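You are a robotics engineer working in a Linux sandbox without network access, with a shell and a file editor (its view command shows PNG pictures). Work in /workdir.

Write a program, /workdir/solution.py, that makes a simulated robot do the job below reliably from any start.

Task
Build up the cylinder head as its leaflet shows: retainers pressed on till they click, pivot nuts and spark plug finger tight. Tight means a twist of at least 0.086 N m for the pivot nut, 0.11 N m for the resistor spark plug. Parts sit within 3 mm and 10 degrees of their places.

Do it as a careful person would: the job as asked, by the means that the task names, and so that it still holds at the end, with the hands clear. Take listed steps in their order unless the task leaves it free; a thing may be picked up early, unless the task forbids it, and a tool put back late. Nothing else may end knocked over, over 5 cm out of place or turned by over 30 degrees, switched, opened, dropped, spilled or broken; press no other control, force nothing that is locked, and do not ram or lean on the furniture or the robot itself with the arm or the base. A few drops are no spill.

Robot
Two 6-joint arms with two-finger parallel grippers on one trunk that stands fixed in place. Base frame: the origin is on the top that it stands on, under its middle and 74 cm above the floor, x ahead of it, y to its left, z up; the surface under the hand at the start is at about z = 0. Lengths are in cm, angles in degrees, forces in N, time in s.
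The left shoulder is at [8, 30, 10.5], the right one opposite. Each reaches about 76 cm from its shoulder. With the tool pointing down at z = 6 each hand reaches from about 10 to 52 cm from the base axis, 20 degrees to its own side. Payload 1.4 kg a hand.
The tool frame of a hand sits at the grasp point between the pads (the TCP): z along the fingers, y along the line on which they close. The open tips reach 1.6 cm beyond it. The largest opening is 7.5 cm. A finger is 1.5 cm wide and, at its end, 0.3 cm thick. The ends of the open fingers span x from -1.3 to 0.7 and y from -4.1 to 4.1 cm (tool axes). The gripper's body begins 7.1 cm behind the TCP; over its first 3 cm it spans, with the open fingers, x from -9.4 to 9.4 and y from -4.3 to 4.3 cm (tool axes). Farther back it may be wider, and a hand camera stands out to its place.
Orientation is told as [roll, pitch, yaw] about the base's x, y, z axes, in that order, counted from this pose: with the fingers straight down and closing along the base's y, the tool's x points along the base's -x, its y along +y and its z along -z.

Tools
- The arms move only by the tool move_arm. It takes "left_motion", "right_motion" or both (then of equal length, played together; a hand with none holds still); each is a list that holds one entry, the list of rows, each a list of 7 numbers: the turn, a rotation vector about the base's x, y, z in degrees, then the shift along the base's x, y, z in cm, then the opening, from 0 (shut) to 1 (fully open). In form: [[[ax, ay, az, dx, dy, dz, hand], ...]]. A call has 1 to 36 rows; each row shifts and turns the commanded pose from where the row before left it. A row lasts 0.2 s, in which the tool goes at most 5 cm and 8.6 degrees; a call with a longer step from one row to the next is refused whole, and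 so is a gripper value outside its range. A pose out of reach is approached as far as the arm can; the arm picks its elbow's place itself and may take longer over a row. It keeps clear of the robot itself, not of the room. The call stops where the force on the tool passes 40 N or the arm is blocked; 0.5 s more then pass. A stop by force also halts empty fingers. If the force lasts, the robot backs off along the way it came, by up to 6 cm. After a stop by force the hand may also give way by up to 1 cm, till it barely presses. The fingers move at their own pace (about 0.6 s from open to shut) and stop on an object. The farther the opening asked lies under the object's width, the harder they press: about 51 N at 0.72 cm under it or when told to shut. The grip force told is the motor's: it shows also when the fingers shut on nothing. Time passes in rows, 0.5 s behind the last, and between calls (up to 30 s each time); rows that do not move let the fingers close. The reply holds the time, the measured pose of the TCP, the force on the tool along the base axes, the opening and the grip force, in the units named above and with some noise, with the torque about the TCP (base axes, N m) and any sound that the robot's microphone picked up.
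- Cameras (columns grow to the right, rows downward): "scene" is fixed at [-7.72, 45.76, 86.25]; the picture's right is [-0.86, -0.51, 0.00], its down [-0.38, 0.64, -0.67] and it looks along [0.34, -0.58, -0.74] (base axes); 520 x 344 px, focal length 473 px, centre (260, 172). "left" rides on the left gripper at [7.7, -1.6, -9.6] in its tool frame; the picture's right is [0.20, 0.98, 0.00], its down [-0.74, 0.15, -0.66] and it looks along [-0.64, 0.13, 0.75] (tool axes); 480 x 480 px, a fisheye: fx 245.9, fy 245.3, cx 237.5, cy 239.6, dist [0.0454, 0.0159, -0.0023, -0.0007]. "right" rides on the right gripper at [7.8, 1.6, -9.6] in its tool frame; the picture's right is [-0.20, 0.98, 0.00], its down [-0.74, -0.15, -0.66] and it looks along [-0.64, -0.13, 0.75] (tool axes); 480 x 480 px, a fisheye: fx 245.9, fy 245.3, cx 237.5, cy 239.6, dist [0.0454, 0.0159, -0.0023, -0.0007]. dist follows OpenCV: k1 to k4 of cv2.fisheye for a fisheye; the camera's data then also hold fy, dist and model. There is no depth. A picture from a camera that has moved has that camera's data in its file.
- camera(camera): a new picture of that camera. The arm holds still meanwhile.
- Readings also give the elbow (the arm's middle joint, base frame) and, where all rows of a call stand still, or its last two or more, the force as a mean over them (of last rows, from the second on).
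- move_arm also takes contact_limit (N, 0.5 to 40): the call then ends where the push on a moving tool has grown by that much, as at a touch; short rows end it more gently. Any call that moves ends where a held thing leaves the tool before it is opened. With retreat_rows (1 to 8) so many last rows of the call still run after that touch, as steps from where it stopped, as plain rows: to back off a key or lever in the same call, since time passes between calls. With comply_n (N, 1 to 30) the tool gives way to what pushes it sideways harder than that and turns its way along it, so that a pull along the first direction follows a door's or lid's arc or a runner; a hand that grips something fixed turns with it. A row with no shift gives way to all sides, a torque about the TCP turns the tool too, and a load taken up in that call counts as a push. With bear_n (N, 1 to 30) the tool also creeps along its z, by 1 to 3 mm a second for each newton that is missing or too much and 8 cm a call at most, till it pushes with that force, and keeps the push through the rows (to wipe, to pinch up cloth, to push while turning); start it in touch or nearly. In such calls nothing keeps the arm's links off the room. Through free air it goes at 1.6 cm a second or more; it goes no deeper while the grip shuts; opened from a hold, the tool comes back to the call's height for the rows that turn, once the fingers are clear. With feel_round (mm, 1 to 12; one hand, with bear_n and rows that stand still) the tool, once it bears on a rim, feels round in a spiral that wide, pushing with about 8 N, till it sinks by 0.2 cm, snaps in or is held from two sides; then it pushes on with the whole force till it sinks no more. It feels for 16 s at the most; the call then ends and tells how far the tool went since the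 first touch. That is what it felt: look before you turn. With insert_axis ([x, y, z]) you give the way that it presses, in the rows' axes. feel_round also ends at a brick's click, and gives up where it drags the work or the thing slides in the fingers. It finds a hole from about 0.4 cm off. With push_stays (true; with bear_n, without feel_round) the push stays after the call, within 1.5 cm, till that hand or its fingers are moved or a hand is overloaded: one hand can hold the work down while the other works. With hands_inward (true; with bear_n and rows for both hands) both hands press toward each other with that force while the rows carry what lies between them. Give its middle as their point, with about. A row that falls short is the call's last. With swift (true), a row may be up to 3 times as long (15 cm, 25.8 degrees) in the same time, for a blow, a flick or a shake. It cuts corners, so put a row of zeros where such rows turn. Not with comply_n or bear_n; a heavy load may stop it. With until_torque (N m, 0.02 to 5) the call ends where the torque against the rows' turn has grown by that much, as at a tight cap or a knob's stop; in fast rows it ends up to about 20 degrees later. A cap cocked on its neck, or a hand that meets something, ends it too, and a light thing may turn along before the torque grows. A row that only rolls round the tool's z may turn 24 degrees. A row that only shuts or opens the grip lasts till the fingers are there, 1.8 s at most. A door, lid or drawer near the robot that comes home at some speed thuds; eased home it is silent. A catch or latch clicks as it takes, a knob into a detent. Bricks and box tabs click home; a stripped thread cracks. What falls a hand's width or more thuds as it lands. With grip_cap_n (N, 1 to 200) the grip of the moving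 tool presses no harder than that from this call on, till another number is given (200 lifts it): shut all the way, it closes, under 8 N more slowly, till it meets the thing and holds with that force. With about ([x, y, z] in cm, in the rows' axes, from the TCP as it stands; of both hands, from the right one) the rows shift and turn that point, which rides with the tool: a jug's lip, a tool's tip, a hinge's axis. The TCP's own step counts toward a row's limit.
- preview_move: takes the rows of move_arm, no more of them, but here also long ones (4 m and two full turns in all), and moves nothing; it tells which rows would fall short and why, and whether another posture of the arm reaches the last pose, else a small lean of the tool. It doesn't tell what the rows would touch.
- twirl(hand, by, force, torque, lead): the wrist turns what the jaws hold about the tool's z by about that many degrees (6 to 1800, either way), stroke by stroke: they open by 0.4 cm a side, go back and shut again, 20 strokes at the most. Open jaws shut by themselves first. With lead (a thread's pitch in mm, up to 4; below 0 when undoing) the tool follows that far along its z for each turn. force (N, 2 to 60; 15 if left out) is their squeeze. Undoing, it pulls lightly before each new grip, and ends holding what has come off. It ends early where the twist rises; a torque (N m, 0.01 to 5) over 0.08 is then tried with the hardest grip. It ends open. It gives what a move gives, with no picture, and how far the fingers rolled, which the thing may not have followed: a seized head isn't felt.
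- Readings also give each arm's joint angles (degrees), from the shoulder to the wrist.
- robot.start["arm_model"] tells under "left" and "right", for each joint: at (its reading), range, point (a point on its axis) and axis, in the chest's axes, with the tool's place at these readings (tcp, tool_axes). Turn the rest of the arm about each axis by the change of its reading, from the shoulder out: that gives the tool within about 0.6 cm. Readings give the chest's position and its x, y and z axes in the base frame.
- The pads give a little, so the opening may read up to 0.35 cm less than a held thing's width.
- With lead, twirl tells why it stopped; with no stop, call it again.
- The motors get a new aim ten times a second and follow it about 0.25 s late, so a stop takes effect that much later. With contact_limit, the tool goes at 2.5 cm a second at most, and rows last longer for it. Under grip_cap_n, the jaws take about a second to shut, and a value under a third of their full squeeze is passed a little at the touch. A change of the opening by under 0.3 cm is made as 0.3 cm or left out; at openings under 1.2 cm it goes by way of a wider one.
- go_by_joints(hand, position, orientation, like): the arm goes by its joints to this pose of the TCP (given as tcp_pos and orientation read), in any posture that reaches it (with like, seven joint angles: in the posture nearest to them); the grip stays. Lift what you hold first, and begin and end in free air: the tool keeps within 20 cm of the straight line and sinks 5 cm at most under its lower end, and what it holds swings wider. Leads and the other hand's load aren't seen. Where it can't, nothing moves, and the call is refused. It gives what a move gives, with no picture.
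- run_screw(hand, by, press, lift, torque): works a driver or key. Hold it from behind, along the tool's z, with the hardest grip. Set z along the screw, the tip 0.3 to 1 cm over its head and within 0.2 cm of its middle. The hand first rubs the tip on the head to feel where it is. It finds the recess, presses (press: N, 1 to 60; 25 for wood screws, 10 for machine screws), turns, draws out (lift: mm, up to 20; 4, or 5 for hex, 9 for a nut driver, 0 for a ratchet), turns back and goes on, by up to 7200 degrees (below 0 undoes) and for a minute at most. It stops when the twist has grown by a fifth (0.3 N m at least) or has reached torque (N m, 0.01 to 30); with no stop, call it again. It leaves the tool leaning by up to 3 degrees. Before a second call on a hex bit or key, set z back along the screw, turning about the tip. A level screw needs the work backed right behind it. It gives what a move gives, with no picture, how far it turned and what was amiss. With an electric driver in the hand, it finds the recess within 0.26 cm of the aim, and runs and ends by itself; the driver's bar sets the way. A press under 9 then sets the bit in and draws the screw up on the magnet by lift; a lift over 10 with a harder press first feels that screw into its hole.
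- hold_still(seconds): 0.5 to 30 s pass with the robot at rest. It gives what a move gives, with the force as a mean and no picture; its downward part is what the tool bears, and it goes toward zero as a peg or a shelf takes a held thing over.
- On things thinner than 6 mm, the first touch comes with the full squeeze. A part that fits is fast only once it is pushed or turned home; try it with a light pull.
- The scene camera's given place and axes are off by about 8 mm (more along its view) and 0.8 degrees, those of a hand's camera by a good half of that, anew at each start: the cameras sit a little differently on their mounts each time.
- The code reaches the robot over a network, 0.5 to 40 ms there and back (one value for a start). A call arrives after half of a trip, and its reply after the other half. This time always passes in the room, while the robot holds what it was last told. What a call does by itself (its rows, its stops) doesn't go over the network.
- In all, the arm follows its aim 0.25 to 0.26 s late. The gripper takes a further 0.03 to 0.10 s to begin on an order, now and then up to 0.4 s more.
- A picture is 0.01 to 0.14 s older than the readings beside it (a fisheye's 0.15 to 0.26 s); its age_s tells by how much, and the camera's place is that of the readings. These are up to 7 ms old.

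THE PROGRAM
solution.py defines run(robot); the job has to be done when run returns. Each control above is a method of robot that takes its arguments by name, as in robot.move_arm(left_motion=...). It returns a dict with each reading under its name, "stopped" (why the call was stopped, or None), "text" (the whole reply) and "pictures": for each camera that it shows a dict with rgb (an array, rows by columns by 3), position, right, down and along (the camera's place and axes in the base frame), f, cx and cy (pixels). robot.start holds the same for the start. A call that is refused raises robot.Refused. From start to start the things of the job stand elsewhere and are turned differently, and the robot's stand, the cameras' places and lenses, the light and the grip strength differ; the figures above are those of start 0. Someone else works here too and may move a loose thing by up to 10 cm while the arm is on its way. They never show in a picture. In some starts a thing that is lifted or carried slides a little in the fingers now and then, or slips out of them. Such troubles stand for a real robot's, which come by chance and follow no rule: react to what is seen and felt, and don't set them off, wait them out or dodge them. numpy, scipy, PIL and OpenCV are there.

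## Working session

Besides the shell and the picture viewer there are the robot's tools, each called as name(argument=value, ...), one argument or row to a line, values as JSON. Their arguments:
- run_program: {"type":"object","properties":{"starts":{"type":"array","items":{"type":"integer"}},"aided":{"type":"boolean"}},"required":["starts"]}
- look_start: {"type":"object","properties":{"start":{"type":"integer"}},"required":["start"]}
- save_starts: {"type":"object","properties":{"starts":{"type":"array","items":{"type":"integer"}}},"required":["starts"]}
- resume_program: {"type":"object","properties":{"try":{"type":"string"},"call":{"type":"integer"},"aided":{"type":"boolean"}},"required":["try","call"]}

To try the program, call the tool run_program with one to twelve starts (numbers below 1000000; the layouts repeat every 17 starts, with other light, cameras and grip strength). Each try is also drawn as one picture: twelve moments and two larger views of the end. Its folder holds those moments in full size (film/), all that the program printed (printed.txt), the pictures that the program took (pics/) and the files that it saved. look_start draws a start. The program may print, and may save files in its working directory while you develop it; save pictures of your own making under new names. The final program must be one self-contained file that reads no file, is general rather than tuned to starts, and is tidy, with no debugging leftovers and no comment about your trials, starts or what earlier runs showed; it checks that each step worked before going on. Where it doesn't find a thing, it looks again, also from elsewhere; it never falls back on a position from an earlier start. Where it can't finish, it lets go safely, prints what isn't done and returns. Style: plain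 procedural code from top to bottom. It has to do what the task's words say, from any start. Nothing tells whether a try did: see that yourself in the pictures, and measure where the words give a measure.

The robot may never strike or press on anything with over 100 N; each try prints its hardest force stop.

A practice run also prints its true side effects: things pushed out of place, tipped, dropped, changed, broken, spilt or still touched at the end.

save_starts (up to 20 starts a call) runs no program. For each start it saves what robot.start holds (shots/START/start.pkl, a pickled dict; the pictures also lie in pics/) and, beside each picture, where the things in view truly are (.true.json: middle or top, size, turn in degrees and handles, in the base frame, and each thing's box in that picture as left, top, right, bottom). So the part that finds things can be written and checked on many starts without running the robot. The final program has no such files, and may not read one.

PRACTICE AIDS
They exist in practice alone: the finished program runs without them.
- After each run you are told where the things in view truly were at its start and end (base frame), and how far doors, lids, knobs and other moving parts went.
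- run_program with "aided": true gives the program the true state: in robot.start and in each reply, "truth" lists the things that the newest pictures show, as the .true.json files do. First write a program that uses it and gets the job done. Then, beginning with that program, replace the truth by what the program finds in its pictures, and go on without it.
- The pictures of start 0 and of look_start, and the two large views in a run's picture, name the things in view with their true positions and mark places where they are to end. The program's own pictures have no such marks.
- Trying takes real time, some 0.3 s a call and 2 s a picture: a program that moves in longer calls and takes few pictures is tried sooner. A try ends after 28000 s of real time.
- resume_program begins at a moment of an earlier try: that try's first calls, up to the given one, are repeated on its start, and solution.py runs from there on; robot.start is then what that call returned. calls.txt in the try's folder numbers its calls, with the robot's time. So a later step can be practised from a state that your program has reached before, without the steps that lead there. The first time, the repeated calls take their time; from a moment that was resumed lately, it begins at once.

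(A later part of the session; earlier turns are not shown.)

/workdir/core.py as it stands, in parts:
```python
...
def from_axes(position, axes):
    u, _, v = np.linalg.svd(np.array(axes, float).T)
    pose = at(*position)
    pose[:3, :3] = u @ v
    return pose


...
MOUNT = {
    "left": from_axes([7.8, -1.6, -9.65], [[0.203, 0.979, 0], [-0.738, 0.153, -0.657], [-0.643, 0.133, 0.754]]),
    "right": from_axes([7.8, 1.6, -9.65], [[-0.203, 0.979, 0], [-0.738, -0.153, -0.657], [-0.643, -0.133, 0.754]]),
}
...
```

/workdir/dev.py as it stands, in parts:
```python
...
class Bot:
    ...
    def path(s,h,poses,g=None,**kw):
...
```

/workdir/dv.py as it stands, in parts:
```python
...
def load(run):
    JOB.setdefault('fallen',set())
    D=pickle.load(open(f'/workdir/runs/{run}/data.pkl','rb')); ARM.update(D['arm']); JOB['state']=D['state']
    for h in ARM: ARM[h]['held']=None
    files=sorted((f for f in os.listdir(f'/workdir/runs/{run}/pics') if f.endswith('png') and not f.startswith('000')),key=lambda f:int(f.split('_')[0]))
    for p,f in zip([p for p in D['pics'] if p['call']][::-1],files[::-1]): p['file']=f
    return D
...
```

View /workdir/v/a.png

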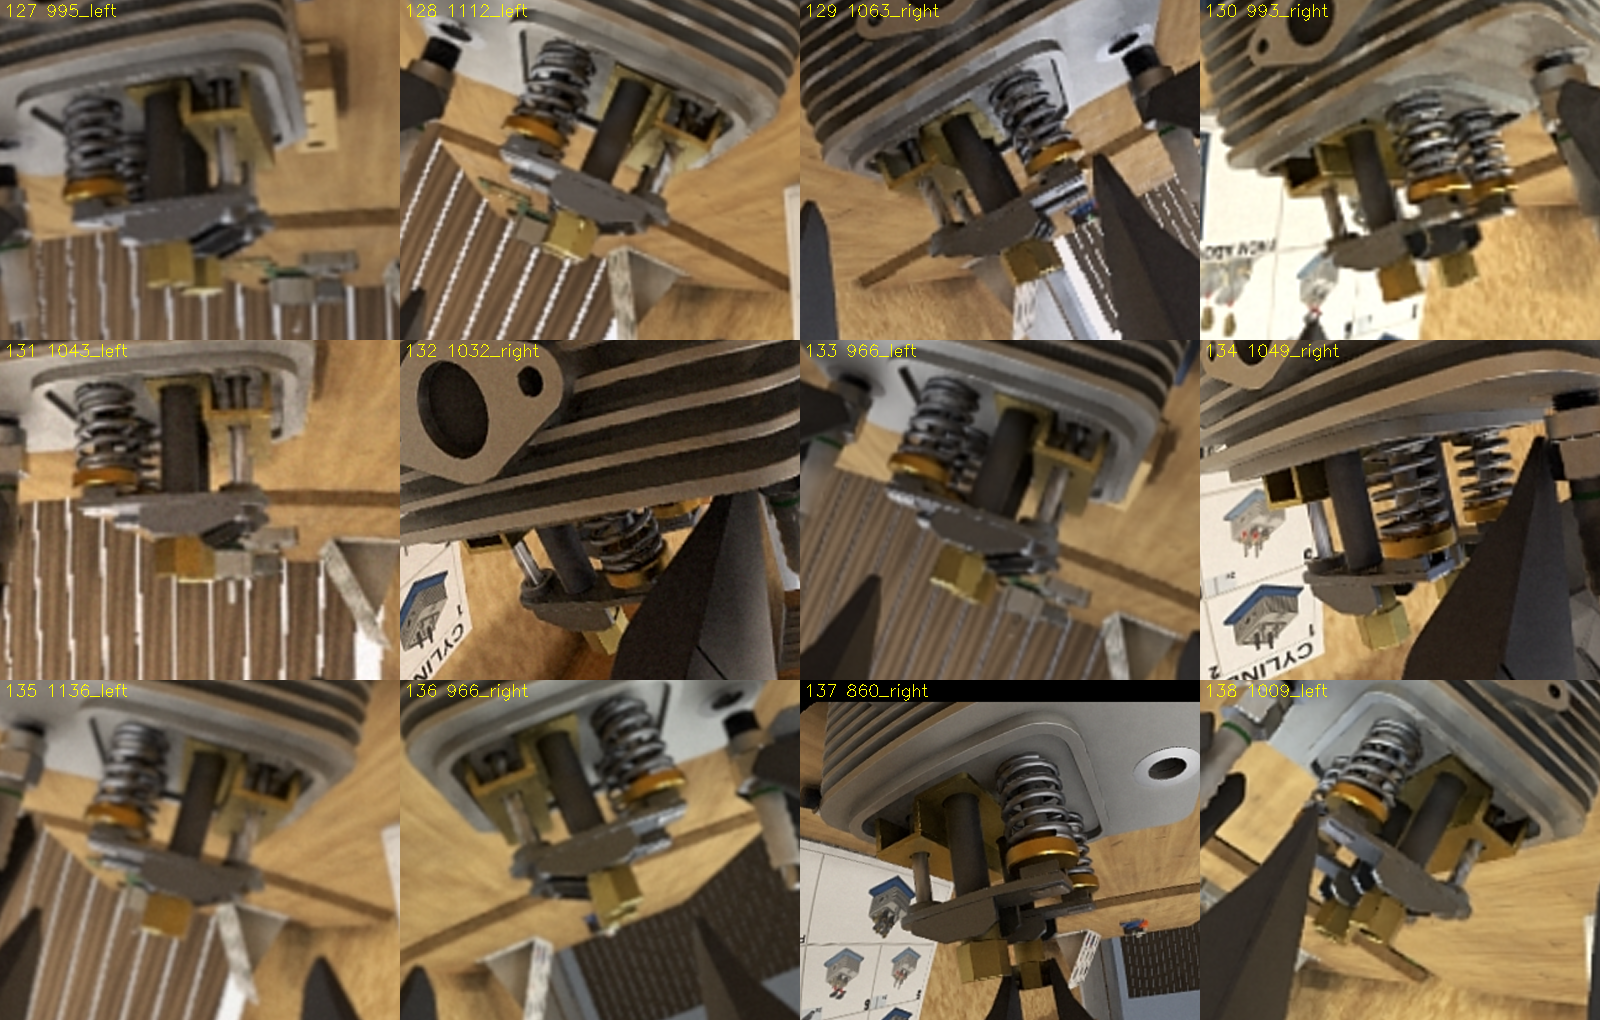

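```bash
cd /workdir && cat > t_seq.py <<'E'
import sys,glob,json,os,re,numpy as np
from core import *
H={0:(32,-4),1:(37,16),2:(37,6),3:(27,-9),4:(37,-4),5:(37,-4),6:(37,6),7:(37,16),8:(37,-4),9:(37,-4),10:(37,6),11:(32,1),12:(37,-14),13:(27,6),14:(37,-4),15:(37,16),16:(37,1)}
def seq(d):
    s=int(d.split('start')[1]); out=[]
    for f in sorted((f for f in glob.glob(d+'/pics/*.json') if 'scene' not in f and 'true' not in f),key=lambda f:int(os.path.basename(f).split('_')[0])):
        n,h=os.path.basename(f)[:-5].split('_'); j=json.load(open(f))
        t=from_axes(j['position'],[j['right'],j['down'],j['along']])@inv(MOUNT[h]); p=t[:3,3]; r=p[:2]-H[s%17]
        out.append((int(n),h,p,'H' if -12<r[0]<6 and abs(r[1])<6 and 7<p[2]<22 else 'T' if p[2]<7.5 and t[2,2]<-.55 else 'R' if abs(r[0]-4.1)<3 and abs(r[1]+17.9)<5 and p[2]<18 else 's'))
    return out
if __name__=='__main__':
  for d in sorted(glob.glob('runs/'+sys.argv[1])):
    q=seq(d); txt=''.join(c for *_,c in q); o=''
    for m in re.finditer(r'H[Hs]*H|H|T+|R+|s+',txt): o+=' '+(f"{m[0][0]}{len(m[0])}"+(f"@{q[m.start()][0]}" if m[0][0]=='s' or m[0][0]=='T' and len(m[0])!=3 else ''))
    print(d[-3:],o)
E
python3 t_seq.py '047_*'; echo; python3 t_seq.py '046_start11[789]'
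```

```text
127  s4@0 H14 s13@76 T3 H21 s1@200 T3 H13 s1@244 T3 H11 s1@286 T3 H15 T3 H19 R3 s10@441 H5 s3@469 R3 s8@489 H5 s3@516 T3 H17 s1@573 T7@578 H15 s1@643 T3 H14 T3 H24 T7@952 H20
128  s7@0 H1 s18@35 T7@119 H15 s1@188 T3 H11 s1@229 T3 H15 s1@286 T3 H17 T3 H23 R3 s8@449 H5 s3@472 R3 s28@495 H5 s3@586 T3 H19 s1@651 T7@656 H17 s1@720 T7@725 H14 T3 s1@903 T6@906 H16 T3 s2@1075 T3 H18
129  s3@0 H14 s5@72 T3 H17 s1@144 T3 H55 s1@311 T3 H21 s1@383 T3 H15 T3 H15 R3 s8@519 H5 s3@545 R3 s8@568 H5 s3@593 T3 H15 s1@644 T7@649 H15 s1@717 T2@722 s1@729 T3 H16 T3 H18 T7@1021 H14
130  s3@0 H15 s1@78 T1@82 s2@86 T7@99 H17 s1@175 T3 H19 s1@249 T3 H17 s1@307 T3 H19 T3 H7 R3 s10@439 H5 s3@469 R3 s8@490 H5 s3@517 T3 H15 s1@566 T3 H17 s1@617 T3 H18 T7@774 H20 T7@943 H14
131  s6@0 H10 s14@66 T7@137 H19 s1@216 T3 H17 s1@275 T3 H23 s1@351 T3 H25 T3 H19 R3 s4@517 H11 s1@548 R3 s6@562 H9 s1@595 T3 H15 s1@641 T3 H13 s1@682 T4@688 H22 T3 H18 T3 H22
132  s4@0 H14 s6@77 T3 H17 s1@170 T3 H19 s1@233 T3 H15 s1@286 T3 H17 T6@366 H15 R3 s12@452 H5 s3@496 R3 s6@518 H5 s3@537 T3 H15 s1@589 T3 s1@604 T7@611 H15 s1@677 T3 H20 T7@831 H14 T3 H22
133  s3@0 H13 s8@66 T7@103 H15 s1@172 T3 H11 s1@217 T3 H15 s1@274 T3 H15 T3 H15 R3 s8@411 H5 s3@435 R3 s8@455 H5 s3@481 T3 s1@506 T9@511 H13 s1@569 T3 s1@590 T6@593 H13 s1@640 T3 H18 T3 H18 T3 H16
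134  s3@0 H14 s13@70 T7@140 H17 s1@211 T3 H17 s1@271 T3 H11 s1@312 T3 H21 T3 H15 R3 s4@468 H13 s1@503 R3 s4@520 H11 s1@551 T7@556 H15 s1@622 T7@628 H17 s1@696 T3 H14 T7@833 H16 T7@990 H16
135  s3@0 H14 s5@70 R1 s4@100 T3 H15 s3@169 T1@183 H21 s1@240 T1@246 s3@250 T6@260 H15 s1@317 T3 H21 T3 H23 R3 s12@497 H5 s3@525 R3 s2@550 R3 s8@572 H5 s3@597 T3 H17 s1@655 T7@661 H15 s1@730 T3 s1@752 T9@755 H18 T7@927 H18 T3 H16
136  s4@0 H14 s6@78 T7@108 H17 s1@179 T3 H15 s1@236 T3 H13 s1@282 T3 H17 T3 H19 R3 s4@442 H11 s1@475 R3 s4@493 H13 s1@531 T3 H15 s1@576 T7@582 H15 s1@647 T3 H22 T3 H16 T3 H18
137  s3@0 H10 s12@55 T7@109 H17 s1@186 T3 H13 s1@231 T3 H13 s1@280 T3 H17 T3 H15 R3 s10@425 H7 s3@460 R3 s8@481 H5 s3@507 T7@517 H15 s1@578 T7@583 H15 s1@653 T3 H16 T3 H22 T3 H18
138  s3@0 H15 s6@74 T7@113 H15 s1@178 T3 H13 s1@230 T3 H15 s1@284 T3 H19 T3 H17 R3 s8@432 H5 s3@454 R3 s14@478 H5 s3@527 T3 H17 s1@589 T3 H17 s1@649 T3 H16 T7@796 H16 T3 H16

117  s3@0 H16 s25@81 T7@190 H17 s1@263 T3 s2@289 T9@296 s1@334 T6@337 H21 s1@424 T3 H17 s1@485 T3 H19 T3 H29 R3 s4@660 H11 s1@690 R3 s4@711 H13 s1@744 T7@750 H15 s1@815 T1@820 s1@824 T7@827 H19 s1@907 T3 H16 T3 H16 T7@1191 H16
118  s3@0 H15 s8@77 T3 H19 s11@171 T9@227 H15 s1@303 T3 H13 s1@354 T3 H75 T3 H25 R3 s12@685 H5 s3@724 R3 s8@745 H5 s3@770 T3 H15 s1@818 T7@823 H15 s1@893 T3 H16 T7@1042 H18 T3 H22
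119  s4@0 H14 s4@78 T7@97 H17 s1@165 T3 s4@187 T9@208 H13 s1@279 T3 H17 s1@338 T3 H17 T3 H19 R3 s6@501 H9 s1@533 R3 s4@547 H11 s1@578 T3 H15 s1@622 T7@627 H13 s1@691 T3 H14 T3 H16 T3 H14
```

```bash
cd /workdir && python3 - <<'E'
from t_seq import *
for s,a,b in [(128,888,922),(128,1062,1088),(129,716,738),(130,76,102),(131,682,704),(132,360,392),(132,590,622),(133,494,522),(133,578,602),(135,165,192),(135,240,275),(135,536,566),(135,738,768)]:
    d=f'runs/047_start{s}'; L=[l.split() for l in open(d+'/calls.txt')]; q={n:(h,p) for n,h,p,_ in seq(d)}
    print(s,' '.join((f"[{n}{q[n][0][0]} {q[n][1][0]:.0f},{q[n][1][1]:.0f},{q[n][1][2]:.0f}]" if n in q else ('j' if L[n-1][3][0]=='g' else '')+f"{float(L[n-1][1])-float(L[n-2][1]):.1f}") for n in range(a,b)))
E
```

```text
128 [888r 19,-33,5] 2.2 0.0 [891r 19,-33,5] 1.8 7.8 5.3 0.0 0.2 1.6 1.3 0.1 0.1 5.3 j0.8 [903r 21,-43,12] j0.7 0.1 [906r 23,-32,6] 2.2 2.1 [909r 23,-32,5] 2.1 1.4 [912r 22,-36,5] 5.1 1.2 4.1 [916r 22,-36,5] 4.4 [918r 22,-36,4] 3.9 1.7 [921r 22,-35,4]
128 0.0 [1063r 18,-4,5] 1.9 7.7 5.4 0.0 0.1 1.7 1.3 0.0 0.1 6.1 j0.7 [1075l 20,0,12] 1.2 j0.7 [1078l 25,-16,13] 2.3 2.1 2.1 2.1 [1083r 20,-5,6] 1.7 [1085r 20,-5,6] 1.2 3.9
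129 [716l 37,8,17] [717r 40,-7,23] 1.3 0.0 0.1 8.0 [722l 21,13,6] 4.4 [724l 20,13,5] 0.0 2.3 2.1 2.1 [729l 17,12,11] 1.9 4.7 1.1 3.9 2.0 [735r 30,17,6] 1.1 [737r 30,17,4]
130 8.3 j0.7 [78r 57,-25,9] j0.7 0.1 1.0 [82r 17,-6,6] 3.1 2.9 0.0 [86r 20,-3,12] 2.2 1.9 1.5 8.1 4.9 j0.7 [93l 18,-18,11] 0.9 1.1 1.5 0.1 5.5 [99r 10,-6,6] 0.0 [101r 10,-6,5]
131 [682l 42,4,22] 0.3 0.4 0.3 0.3 2.1 [688r 22,0,5] 5.4 0.0 0.3 [692r 29,-42,5] 1.3 [694r 29,-42,4] 0.3 5.8 j0.7 [698r 29,-42,3] j0.8 0.0 2.2 2.2 1.3
132 0.3 2.4 0.0 0.3 2.0 0.0 [366l -4,20,6] 1.6 [368l -3,19,5] 0.3 1.3 1.4 [372l -4,19,4] 0.2 5.4 j0.8 7.8 1.3 j0.8 1.1 0.1 [381l -5,20,5] 2.2 [383l -5,20,4] 1.4 1.3 1.4 [387l -4,20,3] 2.2 1.5 3.6 j0.8
132 2.1 0.9 2.0 1.6 3.9 [595r 15,-21,5] 0.1 [597r 15,-21,4] j0.7 0.1 [600r 15,-21,4] 0.2 0.6 0.1 [604r 18,-12,11] 2.2 0.0 0.2 2.6 2.2 2.1 [611l 11,-21,7] 2.1 [613l 10,-20,6] 0.1 2.2 0.1 [617l 10,-20,4] 1.8 0.0 0.2 1.8
133 2.3 2.2 [496r 22,-13,5] 6.7 j0.7 0.1 6.7 j0.8 0.0 0.1 0.2 0.5 [506r 17,-15,13] 2.5 2.2 2.1 0.1 [511l 37,12,6] 1.9 0.1 [514l 37,12,4] 2.0 0.0 [517l 36,12,5] 1.8 1.3 0.1 0.1
133 0.1 0.1 2.0 [581l 37,12,3] 0.1 1.8 0.1 0.1 1.8 1.3 0.1 0.1 [590l 27,17,11] j0.7 2.8 [593l 36,11,5] 7.7 j0.8 [596l 36,12,6] 1.1 0.0 [599l 37,13,5] 3.1 0.1
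135 [165r 33,-11,25] 0.0 6.8 [168l 39,1,16] [169r 33,-11,25] 0.1 0.1 3.3 2.1 0.0 [175r 22,18,8] 3.0 [177r 22,19,8] 0.1 3.9 0.0 0.2 4.4 [183r 22,19,7] 0.1 3.6 2.1 2.1 2.2 2.1 0.0 0.1
135 [240l 31,14,22] 3.2 2.1 2.3 2.5 1.6 [246l 37,10,6] j0.7 0.0 5.0 [250l 36,29,10] 0.0 0.1 0.1 [254l 33,-17,12] 2.1 2.1 [257l 35,27,10] 0.1 3.4 [260l 41,19,5] 0.0 0.2 3.1 [264l 42,20,5] 0.1 3.8 [267l 41,20,5] 0.2 8.9 [270l 41,19,6] 7.7 [272l 42,19,6] 0.0 0.2
135 2.1 [537r 41,-19,16] 0.1 [539r 41,-19,15] 0.0 0.1 2.1 0.0 0.1 3.3 0.0 0.2 1.6 2.1 [550r 32,-14,12] 0.1 5.4 [553r 38,-18,14] 4.6 j0.7 0.0 [557r 40,-19,16] 0.0 [559r 40,-19,16] 2.1 2.9 [562r 40,-19,16] 0.0 2.4 2.1
135 [738r 21,-25,4] 0.0 4.7 [741r 21,-25,3] 0.0 0.1 0.1 0.4 0.1 2.5 2.1 2.1 2.2 2.1 [752r 35,-17,10] 0.1 2.5 [755r 45,-6,6] 0.0 0.1 [758r 46,-7,6] 7.7 5.3 0.0 [762r 46,-5,6] 8.1 7.7 [765r 22,-16,5] 7.5 0.0
```

```bash
cd /workdir && python3 - <<'E'
import cv2,glob,numpy as np
from t_seq import *
def tile(s,n):
    f=glob.glob(f'runs/047_start{s}/pics/{n:03d}_*.png')[0]; im=cv2.resize(cv2.imread(f),(320,320),interpolation=cv2.INTER_AREA); cv2.putText(im,f'{s} {n}',(4,16),0,.55,(0,255,255),1); return im
q=[n for n,h,p,c in seq('runs/047_start132') if c=='H' and 690<n<960]; print(q)
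q2=[n for n,h,p,c in seq('runs/047_start128') if 330<n<450]; print(q2)
def zoom(s,n,pt,w=9):
    f=glob.glob(f'runs/047_start{s}/pics/{n:03d}_*.png')[0]; j=json.load(open(f[:-3]+'json'))
    v=np.array(pt)-j['position']; p=np.array([v@j['right'],v@j['down'],v@j['along']]); r=np.hypot(*p[:2]); px=240+p[:2]/r*np.arctan2(r,p[2])*246; k=norm(v)/246*320/w
    im=cv2.warpAffine(cv2.imread(f),np.array([[-k,0,160+k*px[0]],[0,-k,160+k*px[1]]]),(320,320),flags=cv2.INTER_CUBIC); cv2.putText(im,f'{s} {n}',(4,16),0,.55,(0,255,255),1); return im
a=[n for n,h,p,c in seq('runs/047_start132') if c=='H'][-24:]; b=[n for n,h,p,c in seq('runs/047_start128') if c=='H'][-20:]
rows=[[zoom(132,n,(27,6,13),13) for n in (a[0],a[1],a[2],a[3],a[-1])],[zoom(128,n,(35,-4,12),13) for n in (b[0],b[1],b[2],b[3],b[-1])]]
cv2.imwrite('v/a.png',np.vstack([np.hstack(r) for r in rows]))
E
```

```text
[695, 699, 701, 708, 716, 723, 728, 733, 737, 743, 827, 868, 871, 872, 873, 874, 875, 880, 881, 885, 886, 889, 890, 896]
[331, 334, 335, 342, 361, 363, 366, 374, 377, 378, 379, 380, 381, 386, 387, 391, 392, 394, 395, 397, 398, 402, 403, 405, 406, 408, 409, 412, 413, 420, 437, 439, 441, 449]
```

View /workdir/v/a.png

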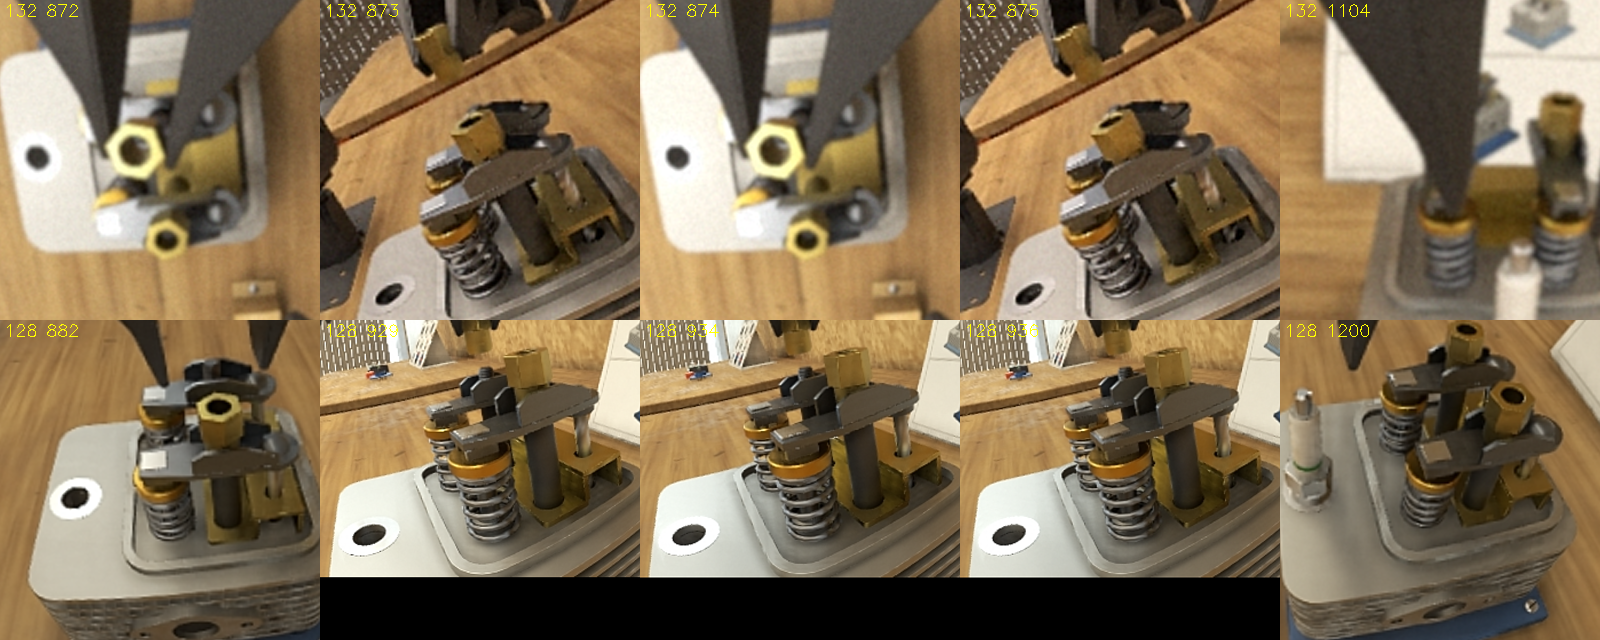

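```bash
cd /workdir && python3 - <<'E'
import cv2,glob,numpy as np
from t_seq import *
def zoom(s,n,pt,w=9):
    f=glob.glob(f'runs/047_start{s}/pics/{n:03d}_*.png')[0]; j=json.load(open(f[:-3]+'json'))
    v=np.array(pt)-j['position']; p=np.array([v@j['right'],v@j['down'],v@j['along']]); r=np.hypot(*p[:2]); px=240+p[:2]/r*np.arctan2(r,p[2])*246; k=norm(v)/246*260/w
    im=cv2.warpAffine(cv2.imread(f),np.array([[-k,0,130+k*px[0]],[0,-k,130+k*px[1]]]),(260,260),flags=cv2.INTER_CUBIC); cv2.putText(im,f'{s} {n}',(4,16),0,.55,(0,255,255),1); return im
a=[n for n,h,p,c in seq('runs/047_start132') if n>895]; print(a)
cv2.imwrite('v/a.png',np.hstack([zoom(132,n,(27,6,13),13) for n in (a[1],a[2],a[6],a[7],a[8],a[-2])]))
E
```

```text
[896, 984, 991, 993, 998, 1006, 1009, 1010, 1011, 1012, 1013, 1019, 1020, 1021, 1022, 1023, 1024, 1025, 1026, 1027, 1028, 1032, 1033, 1036, 1037, 1042, 1104]
```

View /workdir/v/a.png

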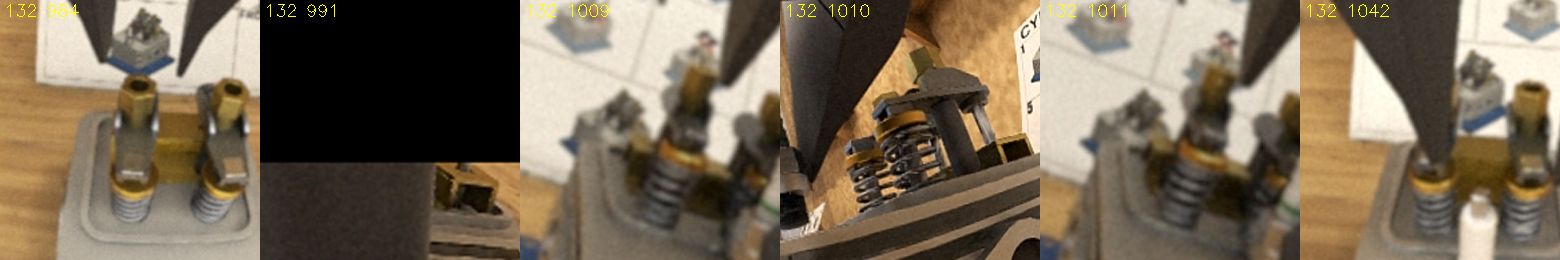

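```bash
cd /workdir && cp solution.py final_047.py && printf "import sys; sys.path.insert(0,'/workdir')\nfrom dv import run\n" > solution.py && df -h /workdir | tail -1
```

```text
/dev/vda        252G   19G   63G  24% /
```

run_program(
  starts=[139,140,141,142,143,144,145,146,147,148,149,150],
  aided=true,
)

```text
start 139: the program ran to its end; ended at 2272 s after 1142 calls; force stops 0; side effects: none; picture: runs/048_start139/film.png
truly, at the start (base frame, cm): push rod guide middle [4.9, -10.8, 0.8], turned -6.0 degrees; valve spring middle [10.8, -1.4, 1.5], turned 171.0 degrees; push rod middle [31.1, -24.7, 6.1], turned -90.0 degrees; rocker arm middle [12.4, -17.7, 0.9], turned -19.0 degrees; valve spring middle [37.0, -9.1, 1.5], turned 74.0 degrees; push rod middle [31.1, -29.1, 6.1], turned -90.0 degrees; rocker arm middle [18.5, 12.5, 0.9], turned -148.0 degrees; spring retainer middle [15.0, -1.7, 0.5], turned -69.0 degrees; pivot nut middle [16.0, -27.2, 0.8], turned 143.0 degrees; spring retainer middle [37.9, -4.3, 0.5], turned -82.0 degrees; pivot nut middle [26.0, -36.3, 0.8], turned -28.0 degrees; resistor spark plug middle [36.1, -25.3, 0.9], turned -7.0 degrees; cylinder head leaflet middle [54.2, -12.2, 13.3], turned -97.0 degrees
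truly, at the end (base frame, cm): push rod guide middle [28.1, -9.0, 9.3], turned -90.0 degrees; valve spring middle [24.6, -6.9, 10.0], turned 81.0 degrees; push rod middle [29.1, -11.1, 6.7], turned -75.0 degrees; rocker arm middle [26.9, -6.9, 13.0], turned -90.0 degrees; valve spring middle [24.5, -11.1, 10.0], turned -15.0 degrees; push rod middle [29.0, -6.9, 6.7], turned -59.0 degrees; rocker arm middle [26.8, -11.1, 13.0], turned -91.0 degrees; spring retainer middle [24.5, -6.9, 11.6], turned 8.0 degrees; pivot nut middle [27.0, -6.9, 13.9], turned -38.0 degrees; spring retainer middle [24.5, -11.1, 11.6], turned -156.0 degrees; pivot nut middle [27.0, -11.1, 13.9], turned 67.0 degrees; resistor spark plug middle [19.8, -9.0, 11.0], turned 20.0 degrees
END calls 1142 pics 313 t 2271.5 cpu 203

start 140: the program ran to its end; ended at 2574 s after 1268 calls; force stops 0; side effects: none; picture: runs/048_start140/film.png
truly, at the start (base frame, cm): push rod guide middle [48.0, 3.0, 0.8], turned 86.0 degrees; valve spring middle [38.9, 6.6, 1.5], turned 72.0 degrees; push rod middle [41.1, -19.7, 6.1], turned -90.0 degrees; rocker arm middle [26.3, 9.9, 0.9], turned -66.0 degrees; valve spring middle [32.6, 25.9, 1.5], turned 100.0 degrees; push rod middle [41.1, -24.1, 6.1], turned -90.0 degrees; rocker arm middle [46.5, -9.3, 0.9], turned 110.0 degrees; spring retainer middle [40.4, 14.7, 0.5], turned 40.0 degrees; pivot nut middle [46.6, -30.5, 0.8], turned 166.0 degrees; spring retainer middle [20.2, -16.2, 0.5], turned -61.0 degrees; pivot nut middle [36.6, -33.5, 0.8], turned -53.0 degrees; resistor spark plug middle [20.4, -1.6, 0.9], turned -104.0 degrees; cylinder head leaflet middle [64.4, -3.2, 13.3], turned -98.0 degrees
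truly, at the end (base frame, cm): push rod guide middle [38.0, -4.1, 9.3], turned -91.0 degrees; valve spring middle [34.5, -1.9, 10.0], turned 143.0 degrees; push rod middle [39.0, -2.0, 6.7], turned -75.0 degrees; rocker arm middle [36.9, -6.2, 13.0], turned -90.0 degrees; valve spring middle [34.5, -6.1, 10.0], turned 57.0 degrees; rocker arm middle [36.9, -2.0, 13.0], turned -90.0 degrees; spring retainer middle [34.5, -1.9, 11.6], turned 52.0 degrees; pivot nut middle [37.0, -1.9, 14.0], turned 61.0 degrees; pivot nut middle [37.0, -6.1, 14.0], turned -166.0 degrees; resistor spark plug middle [29.8, -4.0, 11.0], turned -164.0 degrees
END calls 1268 pics 340 t 2574.1 cpu 252

start 141: the program ran to its end; ended at 2169 s after 1102 calls; force stops 0; side effects: none; picture: runs/048_start141/film.png
truly, at the start (base frame, cm): push rod guide middle [24.6, 13.5, 0.8], turned 97.0 degrees; valve spring middle [39.0, 12.8, 1.5], turned -55.0 degrees; push rod middle [41.1, -19.7, 6.1], turned -90.0 degrees; rocker arm middle [17.5, -7.3, 0.9], turned -49.0 degrees; valve spring middle [37.2, 20.4, 1.5], turned -139.0 degrees; push rod middle [41.1, -24.1, 6.1], turned -90.0 degrees; rocker arm middle [32.2, -32.3, 0.9], turned 48.0 degrees; spring retainer middle [43.6, 8.5, 0.5], turned 4.0 degrees; pivot nut middle [20.0, -15.5, 0.8], turned -48.0 degrees; spring retainer middle [34.0, 7.5, 0.5], turned -36.0 degrees; pivot nut middle [30.8, -25.6, 0.8], turned -64.0 degrees; resistor spark plug middle [26.6, -15.9, 0.9], turned -28.0 degrees; cylinder head leaflet middle [60.4, -11.3, 13.3], turned -88.0 degrees
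truly, at the end (base frame, cm): push rod guide middle [38.0, -4.0, 9.3], turned -90.0 degrees; valve spring middle [34.5, -6.1, 10.0], turned -100.0 degrees; push rod middle [39.0, -1.9, 6.7], turned -76.0 degrees; rocker arm middle [36.9, -1.9, 13.0], turned -87.0 degrees; valve spring middle [34.6, -1.9, 10.0], turned -141.0 degrees; rocker arm middle [36.8, -6.1, 13.0], turned -92.0 degrees; spring retainer middle [34.5, -1.9, 11.6], turned 8.0 degrees; pivot nut middle [37.0, -1.9, 14.0], turned 90.0 degrees; spring retainer middle [34.5, -6.1, 11.6], turned -38.0 degrees; pivot nut middle [37.0, -6.1, 14.0], turned -163.0 degrees; resistor spark plug middle [29.8, -4.0, 11.0], turned 77.0 degrees
END calls 1102 pics 298 t 2168.8 cpu 185

start 142: the program ran to its end; ended at 2000 s after 1017 calls; force stops 0; side effects: none; picture: runs/048_start142/film.png
truly, at the start (base frame, cm): push rod guide middle [42.0, 20.2, 0.8], turned -83.0 degrees; valve spring middle [14.2, 9.7, 1.5], turned -136.0 degrees; push rod middle [41.1, -9.7, 6.1], turned -90.0 degrees; rocker arm middle [24.7, -1.6, 0.9], turned -145.0 degrees; valve spring middle [36.4, 22.0, 1.5], turned -64.0 degrees; push rod middle [41.1, -14.1, 6.1], turned -90.0 degrees; rocker arm middle [26.6, -24.7, 0.9], turned -93.0 degrees; pivot nut middle [33.2, -12.9, 0.8], turned -126.0 degrees; spring retainer middle [46.9, 4.8, 0.5], turned 124.0 degrees; pivot nut middle [25.3, -36.3, 0.8], turned 99.0 degrees; resistor spark plug middle [31.6, -21.2, 0.9], turned -116.0 degrees; cylinder head leaflet middle [65.2, 4.4, 13.3], turned -85.0 degrees
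truly, at the end (base frame, cm): push rod guide middle [38.0, 6.0, 9.3], turned -90.0 degrees; valve spring middle [34.4, 8.1, 10.0], turned -105.0 degrees; rocker arm middle [36.8, 3.9, 13.0], turned -88.0 degrees; valve spring middle [34.5, 3.9, 10.0], turned -47.0 degrees; rocker arm middle [36.9, 8.0, 13.0], turned -89.0 degrees; spring retainer middle [34.5, 3.9, 11.6], turned 113.0 degrees; pivot nut middle [37.0, 3.9, 14.0], turned 68.0 degrees; spring retainer middle [34.5, 8.1, 11.6], turned -163.0 degrees; pivot nut middle [37.0, 8.1, 13.9], turned 154.0 degrees; resistor spark plug middle [29.8, 6.0, 11.0], turned 107.0 degrees
END calls 1017 pics 281 t 2000.5 cpu 182

start 143: the program ran to its end; ended at 2035 s after 1025 calls; force stops 0; side effects: none; picture: runs/048_start143/film.png
truly, at the start (base frame, cm): push rod guide middle [47.7, 14.3, 0.8], turned -99.0 degrees; valve spring middle [38.3, 41.2, 1.5], turned -158.0 degrees; push rod middle [41.1, 0.3, 6.1], turned -90.0 degrees; rocker arm middle [13.1, -18.8, 0.9], turned 112.0 degrees; valve spring middle [19.7, 15.6, 1.5], turned -162.0 degrees; push rod middle [41.1, -4.1, 6.1], turned -90.0 degrees; rocker arm middle [16.2, 2.5, 0.9], turned 36.0 degrees; spring retainer middle [23.4, 8.9, 0.5], turned -45.0 degrees; pivot nut middle [22.4, -10.6, 0.8], turned 147.0 degrees; spring retainer middle [42.2, 27.8, 0.5], turned -21.0 degrees; pivot nut middle [25.4, 1.4, 0.8], turned 164.0 degrees; resistor spark plug middle [46.3, 1.1, 0.9], turned -116.0 degrees; cylinder head leaflet middle [65.2, 14.1, 13.3], turned -100.0 degrees
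truly, at the end (base frame, cm): push rod guide middle [38.0, 16.0, 9.3], turned -90.0 degrees; valve spring middle [34.5, 13.9, 10.0], turned -169.0 degrees; rocker arm middle [36.9, 13.9, 13.0], turned -88.0 degrees; valve spring middle [34.5, 18.1, 10.0], turned -69.0 degrees; rocker arm middle [36.8, 18.1, 13.0], turned -89.0 degrees; spring retainer middle [34.5, 18.1, 11.6], turned -23.0 degrees; pivot nut middle [37.0, 13.9, 14.0], turned 119.0 degrees; spring retainer middle [34.5, 13.9, 11.6], turned -38.0 degrees; pivot nut middle [37.0, 18.1, 14.0], turned 18.0 degrees; resistor spark plug middle [29.8, 16.0, 11.0], turned 5.0 degrees
END calls 1025 pics 284 t 2035.2 cpu 160

start 144: the program ran to its end; ended at 2675 s after 1269 calls; force stops 0; side effects: none; picture: runs/048_start144/film.png
truly, at the start (base frame, cm): push rod guide middle [41.2, 9.5, 0.8], turned 171.0 degrees; valve spring middle [46.8, 18.7, 1.5], turned -127.0 degrees; push rod middle [41.1, -19.7, 6.1], turned -90.0 degrees; rocker arm middle [23.3, 6.8, 0.9], turned -97.0 degrees; valve spring middle [45.0, -12.8, 1.5], turned 14.0 degrees; push rod middle [41.1, -24.1, 6.1], turned -90.0 degrees; rocker arm middle [47.3, -4.0, 0.9], turned -53.0 degrees; spring retainer middle [37.1, 19.2, 0.5], turned 98.0 degrees; pivot nut middle [33.7, -15.5, 0.8], turned 24.0 degrees; spring retainer middle [29.7, 12.7, 0.5], turned -24.0 degrees; pivot nut middle [20.0, -15.6, 0.8], turned -122.0 degrees; resistor spark plug middle [37.0, 7.4, 0.9], turned -98.0 degrees; cylinder head leaflet middle [64.4, -8.2, 13.3], turned -85.0 degrees
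truly, at the end (base frame, cm): push rod guide middle [38.0, -4.0, 9.3], turned -90.0 degrees; valve spring middle [34.5, -1.9, 10.0], turned -127.0 degrees; push rod middle [39.0, -2.0, 6.7], turned -75.0 degrees; rocker arm middle [36.9, -6.1, 13.0], turned -90.0 degrees; valve spring middle [34.5, -6.1, 10.0], turned -90.0 degrees; rocker arm middle [36.9, -1.9, 13.0], turned -90.0 degrees; spring retainer middle [34.5, -1.9, 11.6], turned 96.0 degrees; pivot nut middle [37.0, -1.9, 14.0], turned 75.0 degrees; spring retainer middle [34.5, -6.1, 11.6], turned -68.0 degrees; pivot nut middle [37.0, -6.1, 14.0], turned 61.0 degrees; resistor spark plug middle [29.8, -4.0, 11.0], turned -163.0 degrees
END calls 1269 pics 371 t 2674.7 cpu 291

start 145: the program ran to its end; ended at 2286 s after 1156 calls; force stops 0; side effects: none; picture: runs/048_start145/film.png
truly, at the start (base frame, cm): push rod guide middle [10.5, -3.5, 0.8], turned -152.0 degrees; valve spring middle [45.0, -13.5, 1.5], turned -8.0 degrees; push rod middle [41.1, -19.7, 6.1], turned -90.0 degrees; rocker arm middle [21.1, -14.5, 0.9], turned -145.0 degrees; valve spring middle [44.8, 21.8, 1.5], turned 49.0 degrees; push rod middle [41.1, -24.1, 6.1], turned -90.0 degrees; rocker arm middle [28.4, -28.2, 0.9], turned -73.0 degrees; spring retainer middle [40.7, 9.6, 0.5], turned 180.0 degrees; pivot nut middle [28.0, -18.4, 0.8], turned 124.0 degrees; spring retainer middle [34.2, 19.8, 0.5], turned 100.0 degrees; pivot nut middle [19.5, -32.7, 0.8], turned -36.0 degrees; resistor spark plug middle [18.9, -5.5, 0.9], turned 4.0 degrees; cylinder head leaflet middle [63.8, -9.0, 13.3], turned -94.0 degrees
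truly, at the end (base frame, cm): push rod guide middle [38.1, -4.0, 9.3], turned -91.0 degrees; valve spring middle [34.5, -6.2, 10.0], turned -42.0 degrees; push rod middle [38.9, -1.9, 6.7], turned -75.0 degrees; rocker arm middle [36.9, -6.1, 13.0], turned -89.0 degrees; valve spring middle [34.5, -1.9, 10.0], turned 49.0 degrees; push rod middle [39.0, -6.1, 6.7], turned -88.0 degrees; rocker arm middle [36.9, -2.0, 13.0], turned -90.0 degrees; spring retainer middle [34.5, -6.1, 11.6], turned -172.0 degrees; pivot nut middle [37.0, -6.1, 14.0], turned 100.0 degrees; spring retainer middle [34.5, -1.9, 11.6], turned 86.0 degrees; pivot nut middle [37.0, -1.9, 14.0], turned 75.0 degrees; resistor spark plug middle [29.8, -4.0, 11.0], turned 63.0 degrees
END calls 1156 pics 327 t 2285.8 cpu 189

start 146: the program ran to its end; ended at 2548 s after 1203 calls; force stops 0; side effects: none; picture: runs/048_start146/film.png
truly, at the start (base frame, cm): push rod guide middle [36.4, 24.3, 0.8], turned -159.0 degrees; valve spring middle [44.8, 30.0, 1.5], turned 101.0 degrees; push rod middle [41.1, -9.7, 6.1], turned -90.0 degrees; rocker arm middle [47.6, 12.8, 0.9], turned -177.0 degrees; valve spring middle [23.7, 5.9, 1.5], turned 129.0 degrees; push rod middle [41.1, -14.1, 6.1], turned -90.0 degrees; rocker arm middle [17.1, -22.0, 0.9], turned -8.0 degrees; spring retainer middle [23.9, 36.3, 0.5], turned -45.0 degrees; pivot nut middle [22.6, 14.1, 0.8], turned -83.0 degrees; spring retainer middle [33.0, 15.6, 0.5], turned -106.0 degrees; pivot nut middle [26.5, -23.5, 0.8], turned -4.0 degrees; resistor spark plug middle [26.0, -0.9, 0.9], turned -139.0 degrees; cylinder head leaflet middle [65.7, 9.8, 13.3], turned -94.0 degrees
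truly, at the end (base frame, cm): push rod guide middle [38.0, 6.0, 9.3], turned -90.0 degrees; valve spring middle [34.5, 8.1, 10.0], turned -34.0 degrees; rocker arm middle [36.9, 3.9, 13.0], turned -89.0 degrees; valve spring middle [34.5, 3.9, 10.0], turned 131.0 degrees; rocker arm middle [36.9, 8.0, 13.0], turned -90.0 degrees; spring retainer middle [34.5, 3.9, 11.6], turned -34.0 degrees; pivot nut middle [37.0, 8.1, 14.0], turned 122.0 degrees; spring retainer middle [34.5, 8.1, 11.6], turned -52.0 degrees; pivot nut middle [37.0, 3.9, 14.0], turned 78.0 degrees; resistor spark plug middle [29.8, 6.0, 11.0], turned -128.0 degrees
END calls 1203 pics 325 t 2548.4 cpu 272

start 147: the program ran to its end; ended at 2278 s after 1142 calls; force stops 0; side effects: none; picture: runs/048_start147/film.png
truly, at the start (base frame, cm): push rod guide middle [17.4, -5.2, 0.8], turned 149.0 degrees; valve spring middle [19.8, 15.7, 1.5], turned -3.0 degrees; push rod middle [36.1, -14.7, 6.1], turned -90.0 degrees; rocker arm middle [53.0, -17.0, 0.9], turned 6.0 degrees; valve spring middle [16.3, 3.6, 1.5], turned 146.0 degrees; push rod middle [36.1, -19.1, 6.1], turned -90.0 degrees; rocker arm middle [21.5, 10.1, 0.9], turned -77.0 degrees; spring retainer middle [5.1, 12.9, 0.5], turned 121.0 degrees; pivot nut middle [32.3, -15.7, 0.8], turned -168.0 degrees; spring retainer middle [38.3, 16.9, 0.5], turned 128.0 degrees; pivot nut middle [28.2, -8.6, 0.8], turned 21.0 degrees; resistor spark plug middle [40.5, 7.9, 0.9], turned 37.0 degrees; cylinder head leaflet middle [56.9, 14.0, 13.3], turned -88.0 degrees
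truly, at the end (base frame, cm): push rod guide middle [33.1, 1.0, 9.3], turned -90.0 degrees; valve spring middle [29.6, 3.1, 10.0], turned 78.0 degrees; rocker arm middle [31.9, -1.1, 13.0], turned -90.0 degrees; valve spring middle [29.5, -1.1, 10.0], turned 57.0 degrees; rocker arm middle [31.9, 3.1, 13.0], turned -90.0 degrees; spring retainer middle [29.5, 3.1, 11.6], turned -55.0 degrees; pivot nut middle [32.0, 3.1, 13.9], turned 65.0 degrees; spring retainer middle [29.5, -1.1, 11.6], turned 142.0 degrees; pivot nut middle [32.0, -1.1, 14.0], turned -169.0 degrees; resistor spark plug middle [24.8, 1.0, 11.0], turned 25.0 degrees
END calls 1142 pics 303 t 2278.3 cpu 213

start 148: the program ran to its end; ended at 2070 s after 987 calls; force stops 0; side effects: none; picture: runs/048_start148/film.png
truly, at the start (base frame, cm): push rod guide middle [19.3, 2.0, 0.8], turned -176.0 degrees; valve spring middle [46.6, 7.3, 1.5], turned 154.0 degrees; push rod middle [41.1, -29.7, 6.1], turned -90.0 degrees; rocker arm middle [33.1, -25.9, 0.9], turned -126.0 degrees; valve spring middle [19.0, -9.4, 1.5], turned 117.0 degrees; push rod middle [41.1, -34.2, 6.1], turned -90.0 degrees; rocker arm middle [33.6, -0.9, 0.9], turned -82.0 degrees; spring retainer middle [23.3, -9.5, 0.5], turned 94.0 degrees; pivot nut middle [29.1, -49.6, 0.8], turned 100.0 degrees; spring retainer middle [34.4, 8.4, 0.5], turned -4.0 degrees; pivot nut middle [28.6, -42.4, 0.8], turned 114.0 degrees; resistor spark plug middle [20.2, -39.4, 0.9], turned 68.0 degrees; cylinder head leaflet middle [59.6, -25.5, 13.3], turned -81.0 degrees
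truly, at the end (base frame, cm): push rod guide middle [38.0, -14.0, 9.3], turned -90.0 degrees; valve spring middle [34.5, -11.9, 10.0], turned -177.0 degrees; rocker arm middle [36.8, -16.1, 13.0], turned -93.0 degrees; valve spring middle [34.5, -16.1, 10.0], turned 57.0 degrees; push rod middle [39.0, -12.0, 6.7], turned -70.0 degrees; rocker arm middle [36.9, -12.0, 13.0], turned -90.0 degrees; spring retainer middle [34.5, -11.9, 11.6], turned 108.0 degrees; pivot nut middle [37.0, -11.9, 13.9], turned 171.0 degrees; spring retainer middle [34.5, -16.1, 11.6], turned -67.0 degrees; pivot nut middle [37.0, -16.1, 14.0], turned 166.0 degrees; resistor spark plug middle [29.8, -14.0, 11.0], turned 96.0 degrees
END calls 987 pics 270 t 2069.6 cpu 247

start 149: the program ran to its end; ended at 2038 s after 999 calls; force stops 0; side effects: none; picture: runs/048_start149/film.png
truly, at the start (base frame, cm): push rod guide middle [41.5, 24.4, 0.8], turned -68.0 degrees; valve spring middle [37.4, 4.0, 1.5], turned 132.0 degrees; push rod middle [31.1, -9.7, 6.1], turned -90.0 degrees; rocker arm middle [14.6, -19.8, 0.9], turned 25.0 degrees; valve spring middle [24.7, 21.4, 1.5], turned 19.0 degrees; push rod middle [31.1, -14.1, 6.1], turned -90.0 degrees; rocker arm middle [22.2, -22.4, 0.9], turned 26.0 degrees; spring retainer middle [30.4, 22.3, 0.5], turned -118.0 degrees; pivot nut middle [11.6, 16.4, 0.8], turned 71.0 degrees; pivot nut middle [35.8, -12.6, 0.8], turned -161.0 degrees; resistor spark plug middle [16.9, -15.6, 0.9], turned 175.0 degrees; cylinder head leaflet middle [51.1, -3.1, 13.3], turned -91.0 degrees
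truly, at the end (base frame, cm): push rod guide middle [28.0, 6.0, 9.3], turned -90.0 degrees; valve spring middle [24.5, 8.1, 10.0], turned -167.0 degrees; rocker arm middle [26.9, 8.1, 13.0], turned -90.0 degrees; valve spring middle [24.5, 3.9, 10.0], turned 7.0 degrees; rocker arm middle [26.8, 3.9, 13.0], turned -92.0 degrees; spring retainer middle [24.5, 3.9, 11.6], turned -130.0 degrees; pivot nut middle [27.0, 8.1, 14.0], turned -18.0 degrees; spring retainer middle [24.5, 8.1, 11.6], turned 62.0 degrees; pivot nut middle [27.0, 3.9, 14.0], turned -170.0 degrees; resistor spark plug middle [19.8, 6.0, 11.0], turned 167.0 degrees
END calls 999 pics 271 t 2038.4 cpu 183

start 150: the program ran to its end; ended at 1815 s after 969 calls; force stops 0; side effects: none; picture: runs/048_start150/film.png
truly, at the start (base frame, cm): push rod guide middle [46.0, 21.4, 0.8], turned 88.0 degrees; valve spring middle [26.8, 8.3, 1.5], turned 77.0 degrees; push rod middle [41.1, -19.7, 6.1], turned -90.0 degrees; rocker arm middle [36.9, 11.0, 0.9], turned -173.0 degrees; valve spring middle [43.7, 7.7, 1.5], turned -20.0 degrees; push rod middle [41.1, -24.1, 6.1], turned -90.0 degrees; rocker arm middle [22.0, -14.0, 0.9], turned 47.0 degrees; spring retainer middle [26.9, 16.0, 0.5], turned 60.0 degrees; pivot nut middle [25.5, -41.6, 0.8], turned 57.0 degrees; spring retainer middle [47.3, -9.9, 0.5], turned 56.0 degrees; pivot nut middle [19.4, -26.5, 0.8], turned -5.0 degrees; resistor spark plug middle [31.6, -24.7, 0.9], turned -103.0 degrees; cylinder head leaflet middle [61.1, 7.6, 13.3], turned -87.0 degrees
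truly, at the end (base frame, cm): push rod guide middle [38.0, -4.1, 9.3], turned -91.0 degrees; valve spring middle [34.5, -6.1, 10.0], turned 15.0 degrees; push rod middle [39.0, -2.0, 6.7], turned -75.0 degrees; rocker arm middle [36.8, -1.9, 13.0], turned -90.0 degrees; valve spring middle [34.5, -1.9, 10.0], turned -6.0 degrees; push rod middle [39.0, -6.2, 6.7], turned -74.0 degrees; rocker arm middle [36.9, -6.1, 13.0], turned -90.0 degrees; spring retainer middle [34.5, -1.9, 11.6], turned -2.0 degrees; pivot nut middle [37.0, -6.1, 14.0], turned 137.0 degrees; spring retainer middle [34.5, -6.1, 11.6], turned 22.0 degrees; pivot nut middle [37.0, -1.9, 14.0], turned 67.0 degrees; resistor spark plug middle [29.8, -4.0, 11.0], turned 75.0 degrees
END calls 969 pics 270 t 1815.0 cpu 155
```

```bash
cd /workdir && cp final_047.py solution.py && cmp core.py solution.py && echo same && python -m py_compile solution.py && wc solution.py && grep -nE "^(import|from) " solution.py; grep -nE "open\(|np\.load|pickle|imread|truth|imwrite|\.save\(" solution.py; ls -d */ | head -50; ls tries 2>/dev/null | tail -30
```

```text
same
  2178  13901 112955 solution.py
9:from functools import lru_cache
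10:from itertools import product
12:import cv2
13:import numpy as np
14:from numpy.linalg import inv, norm
15:from scipy.spatial import ConvexHull, cKDTree
16:from scipy.spatial.transform import Rotation
__pycache__/
ck/
pics/
runs/
shots/
src/
src_029/
src_030/
src_031/
src_032/
src_034/
src_037/
src_038/
src_042/
src_046/
src_047/
src_old/
start0/
v/
```

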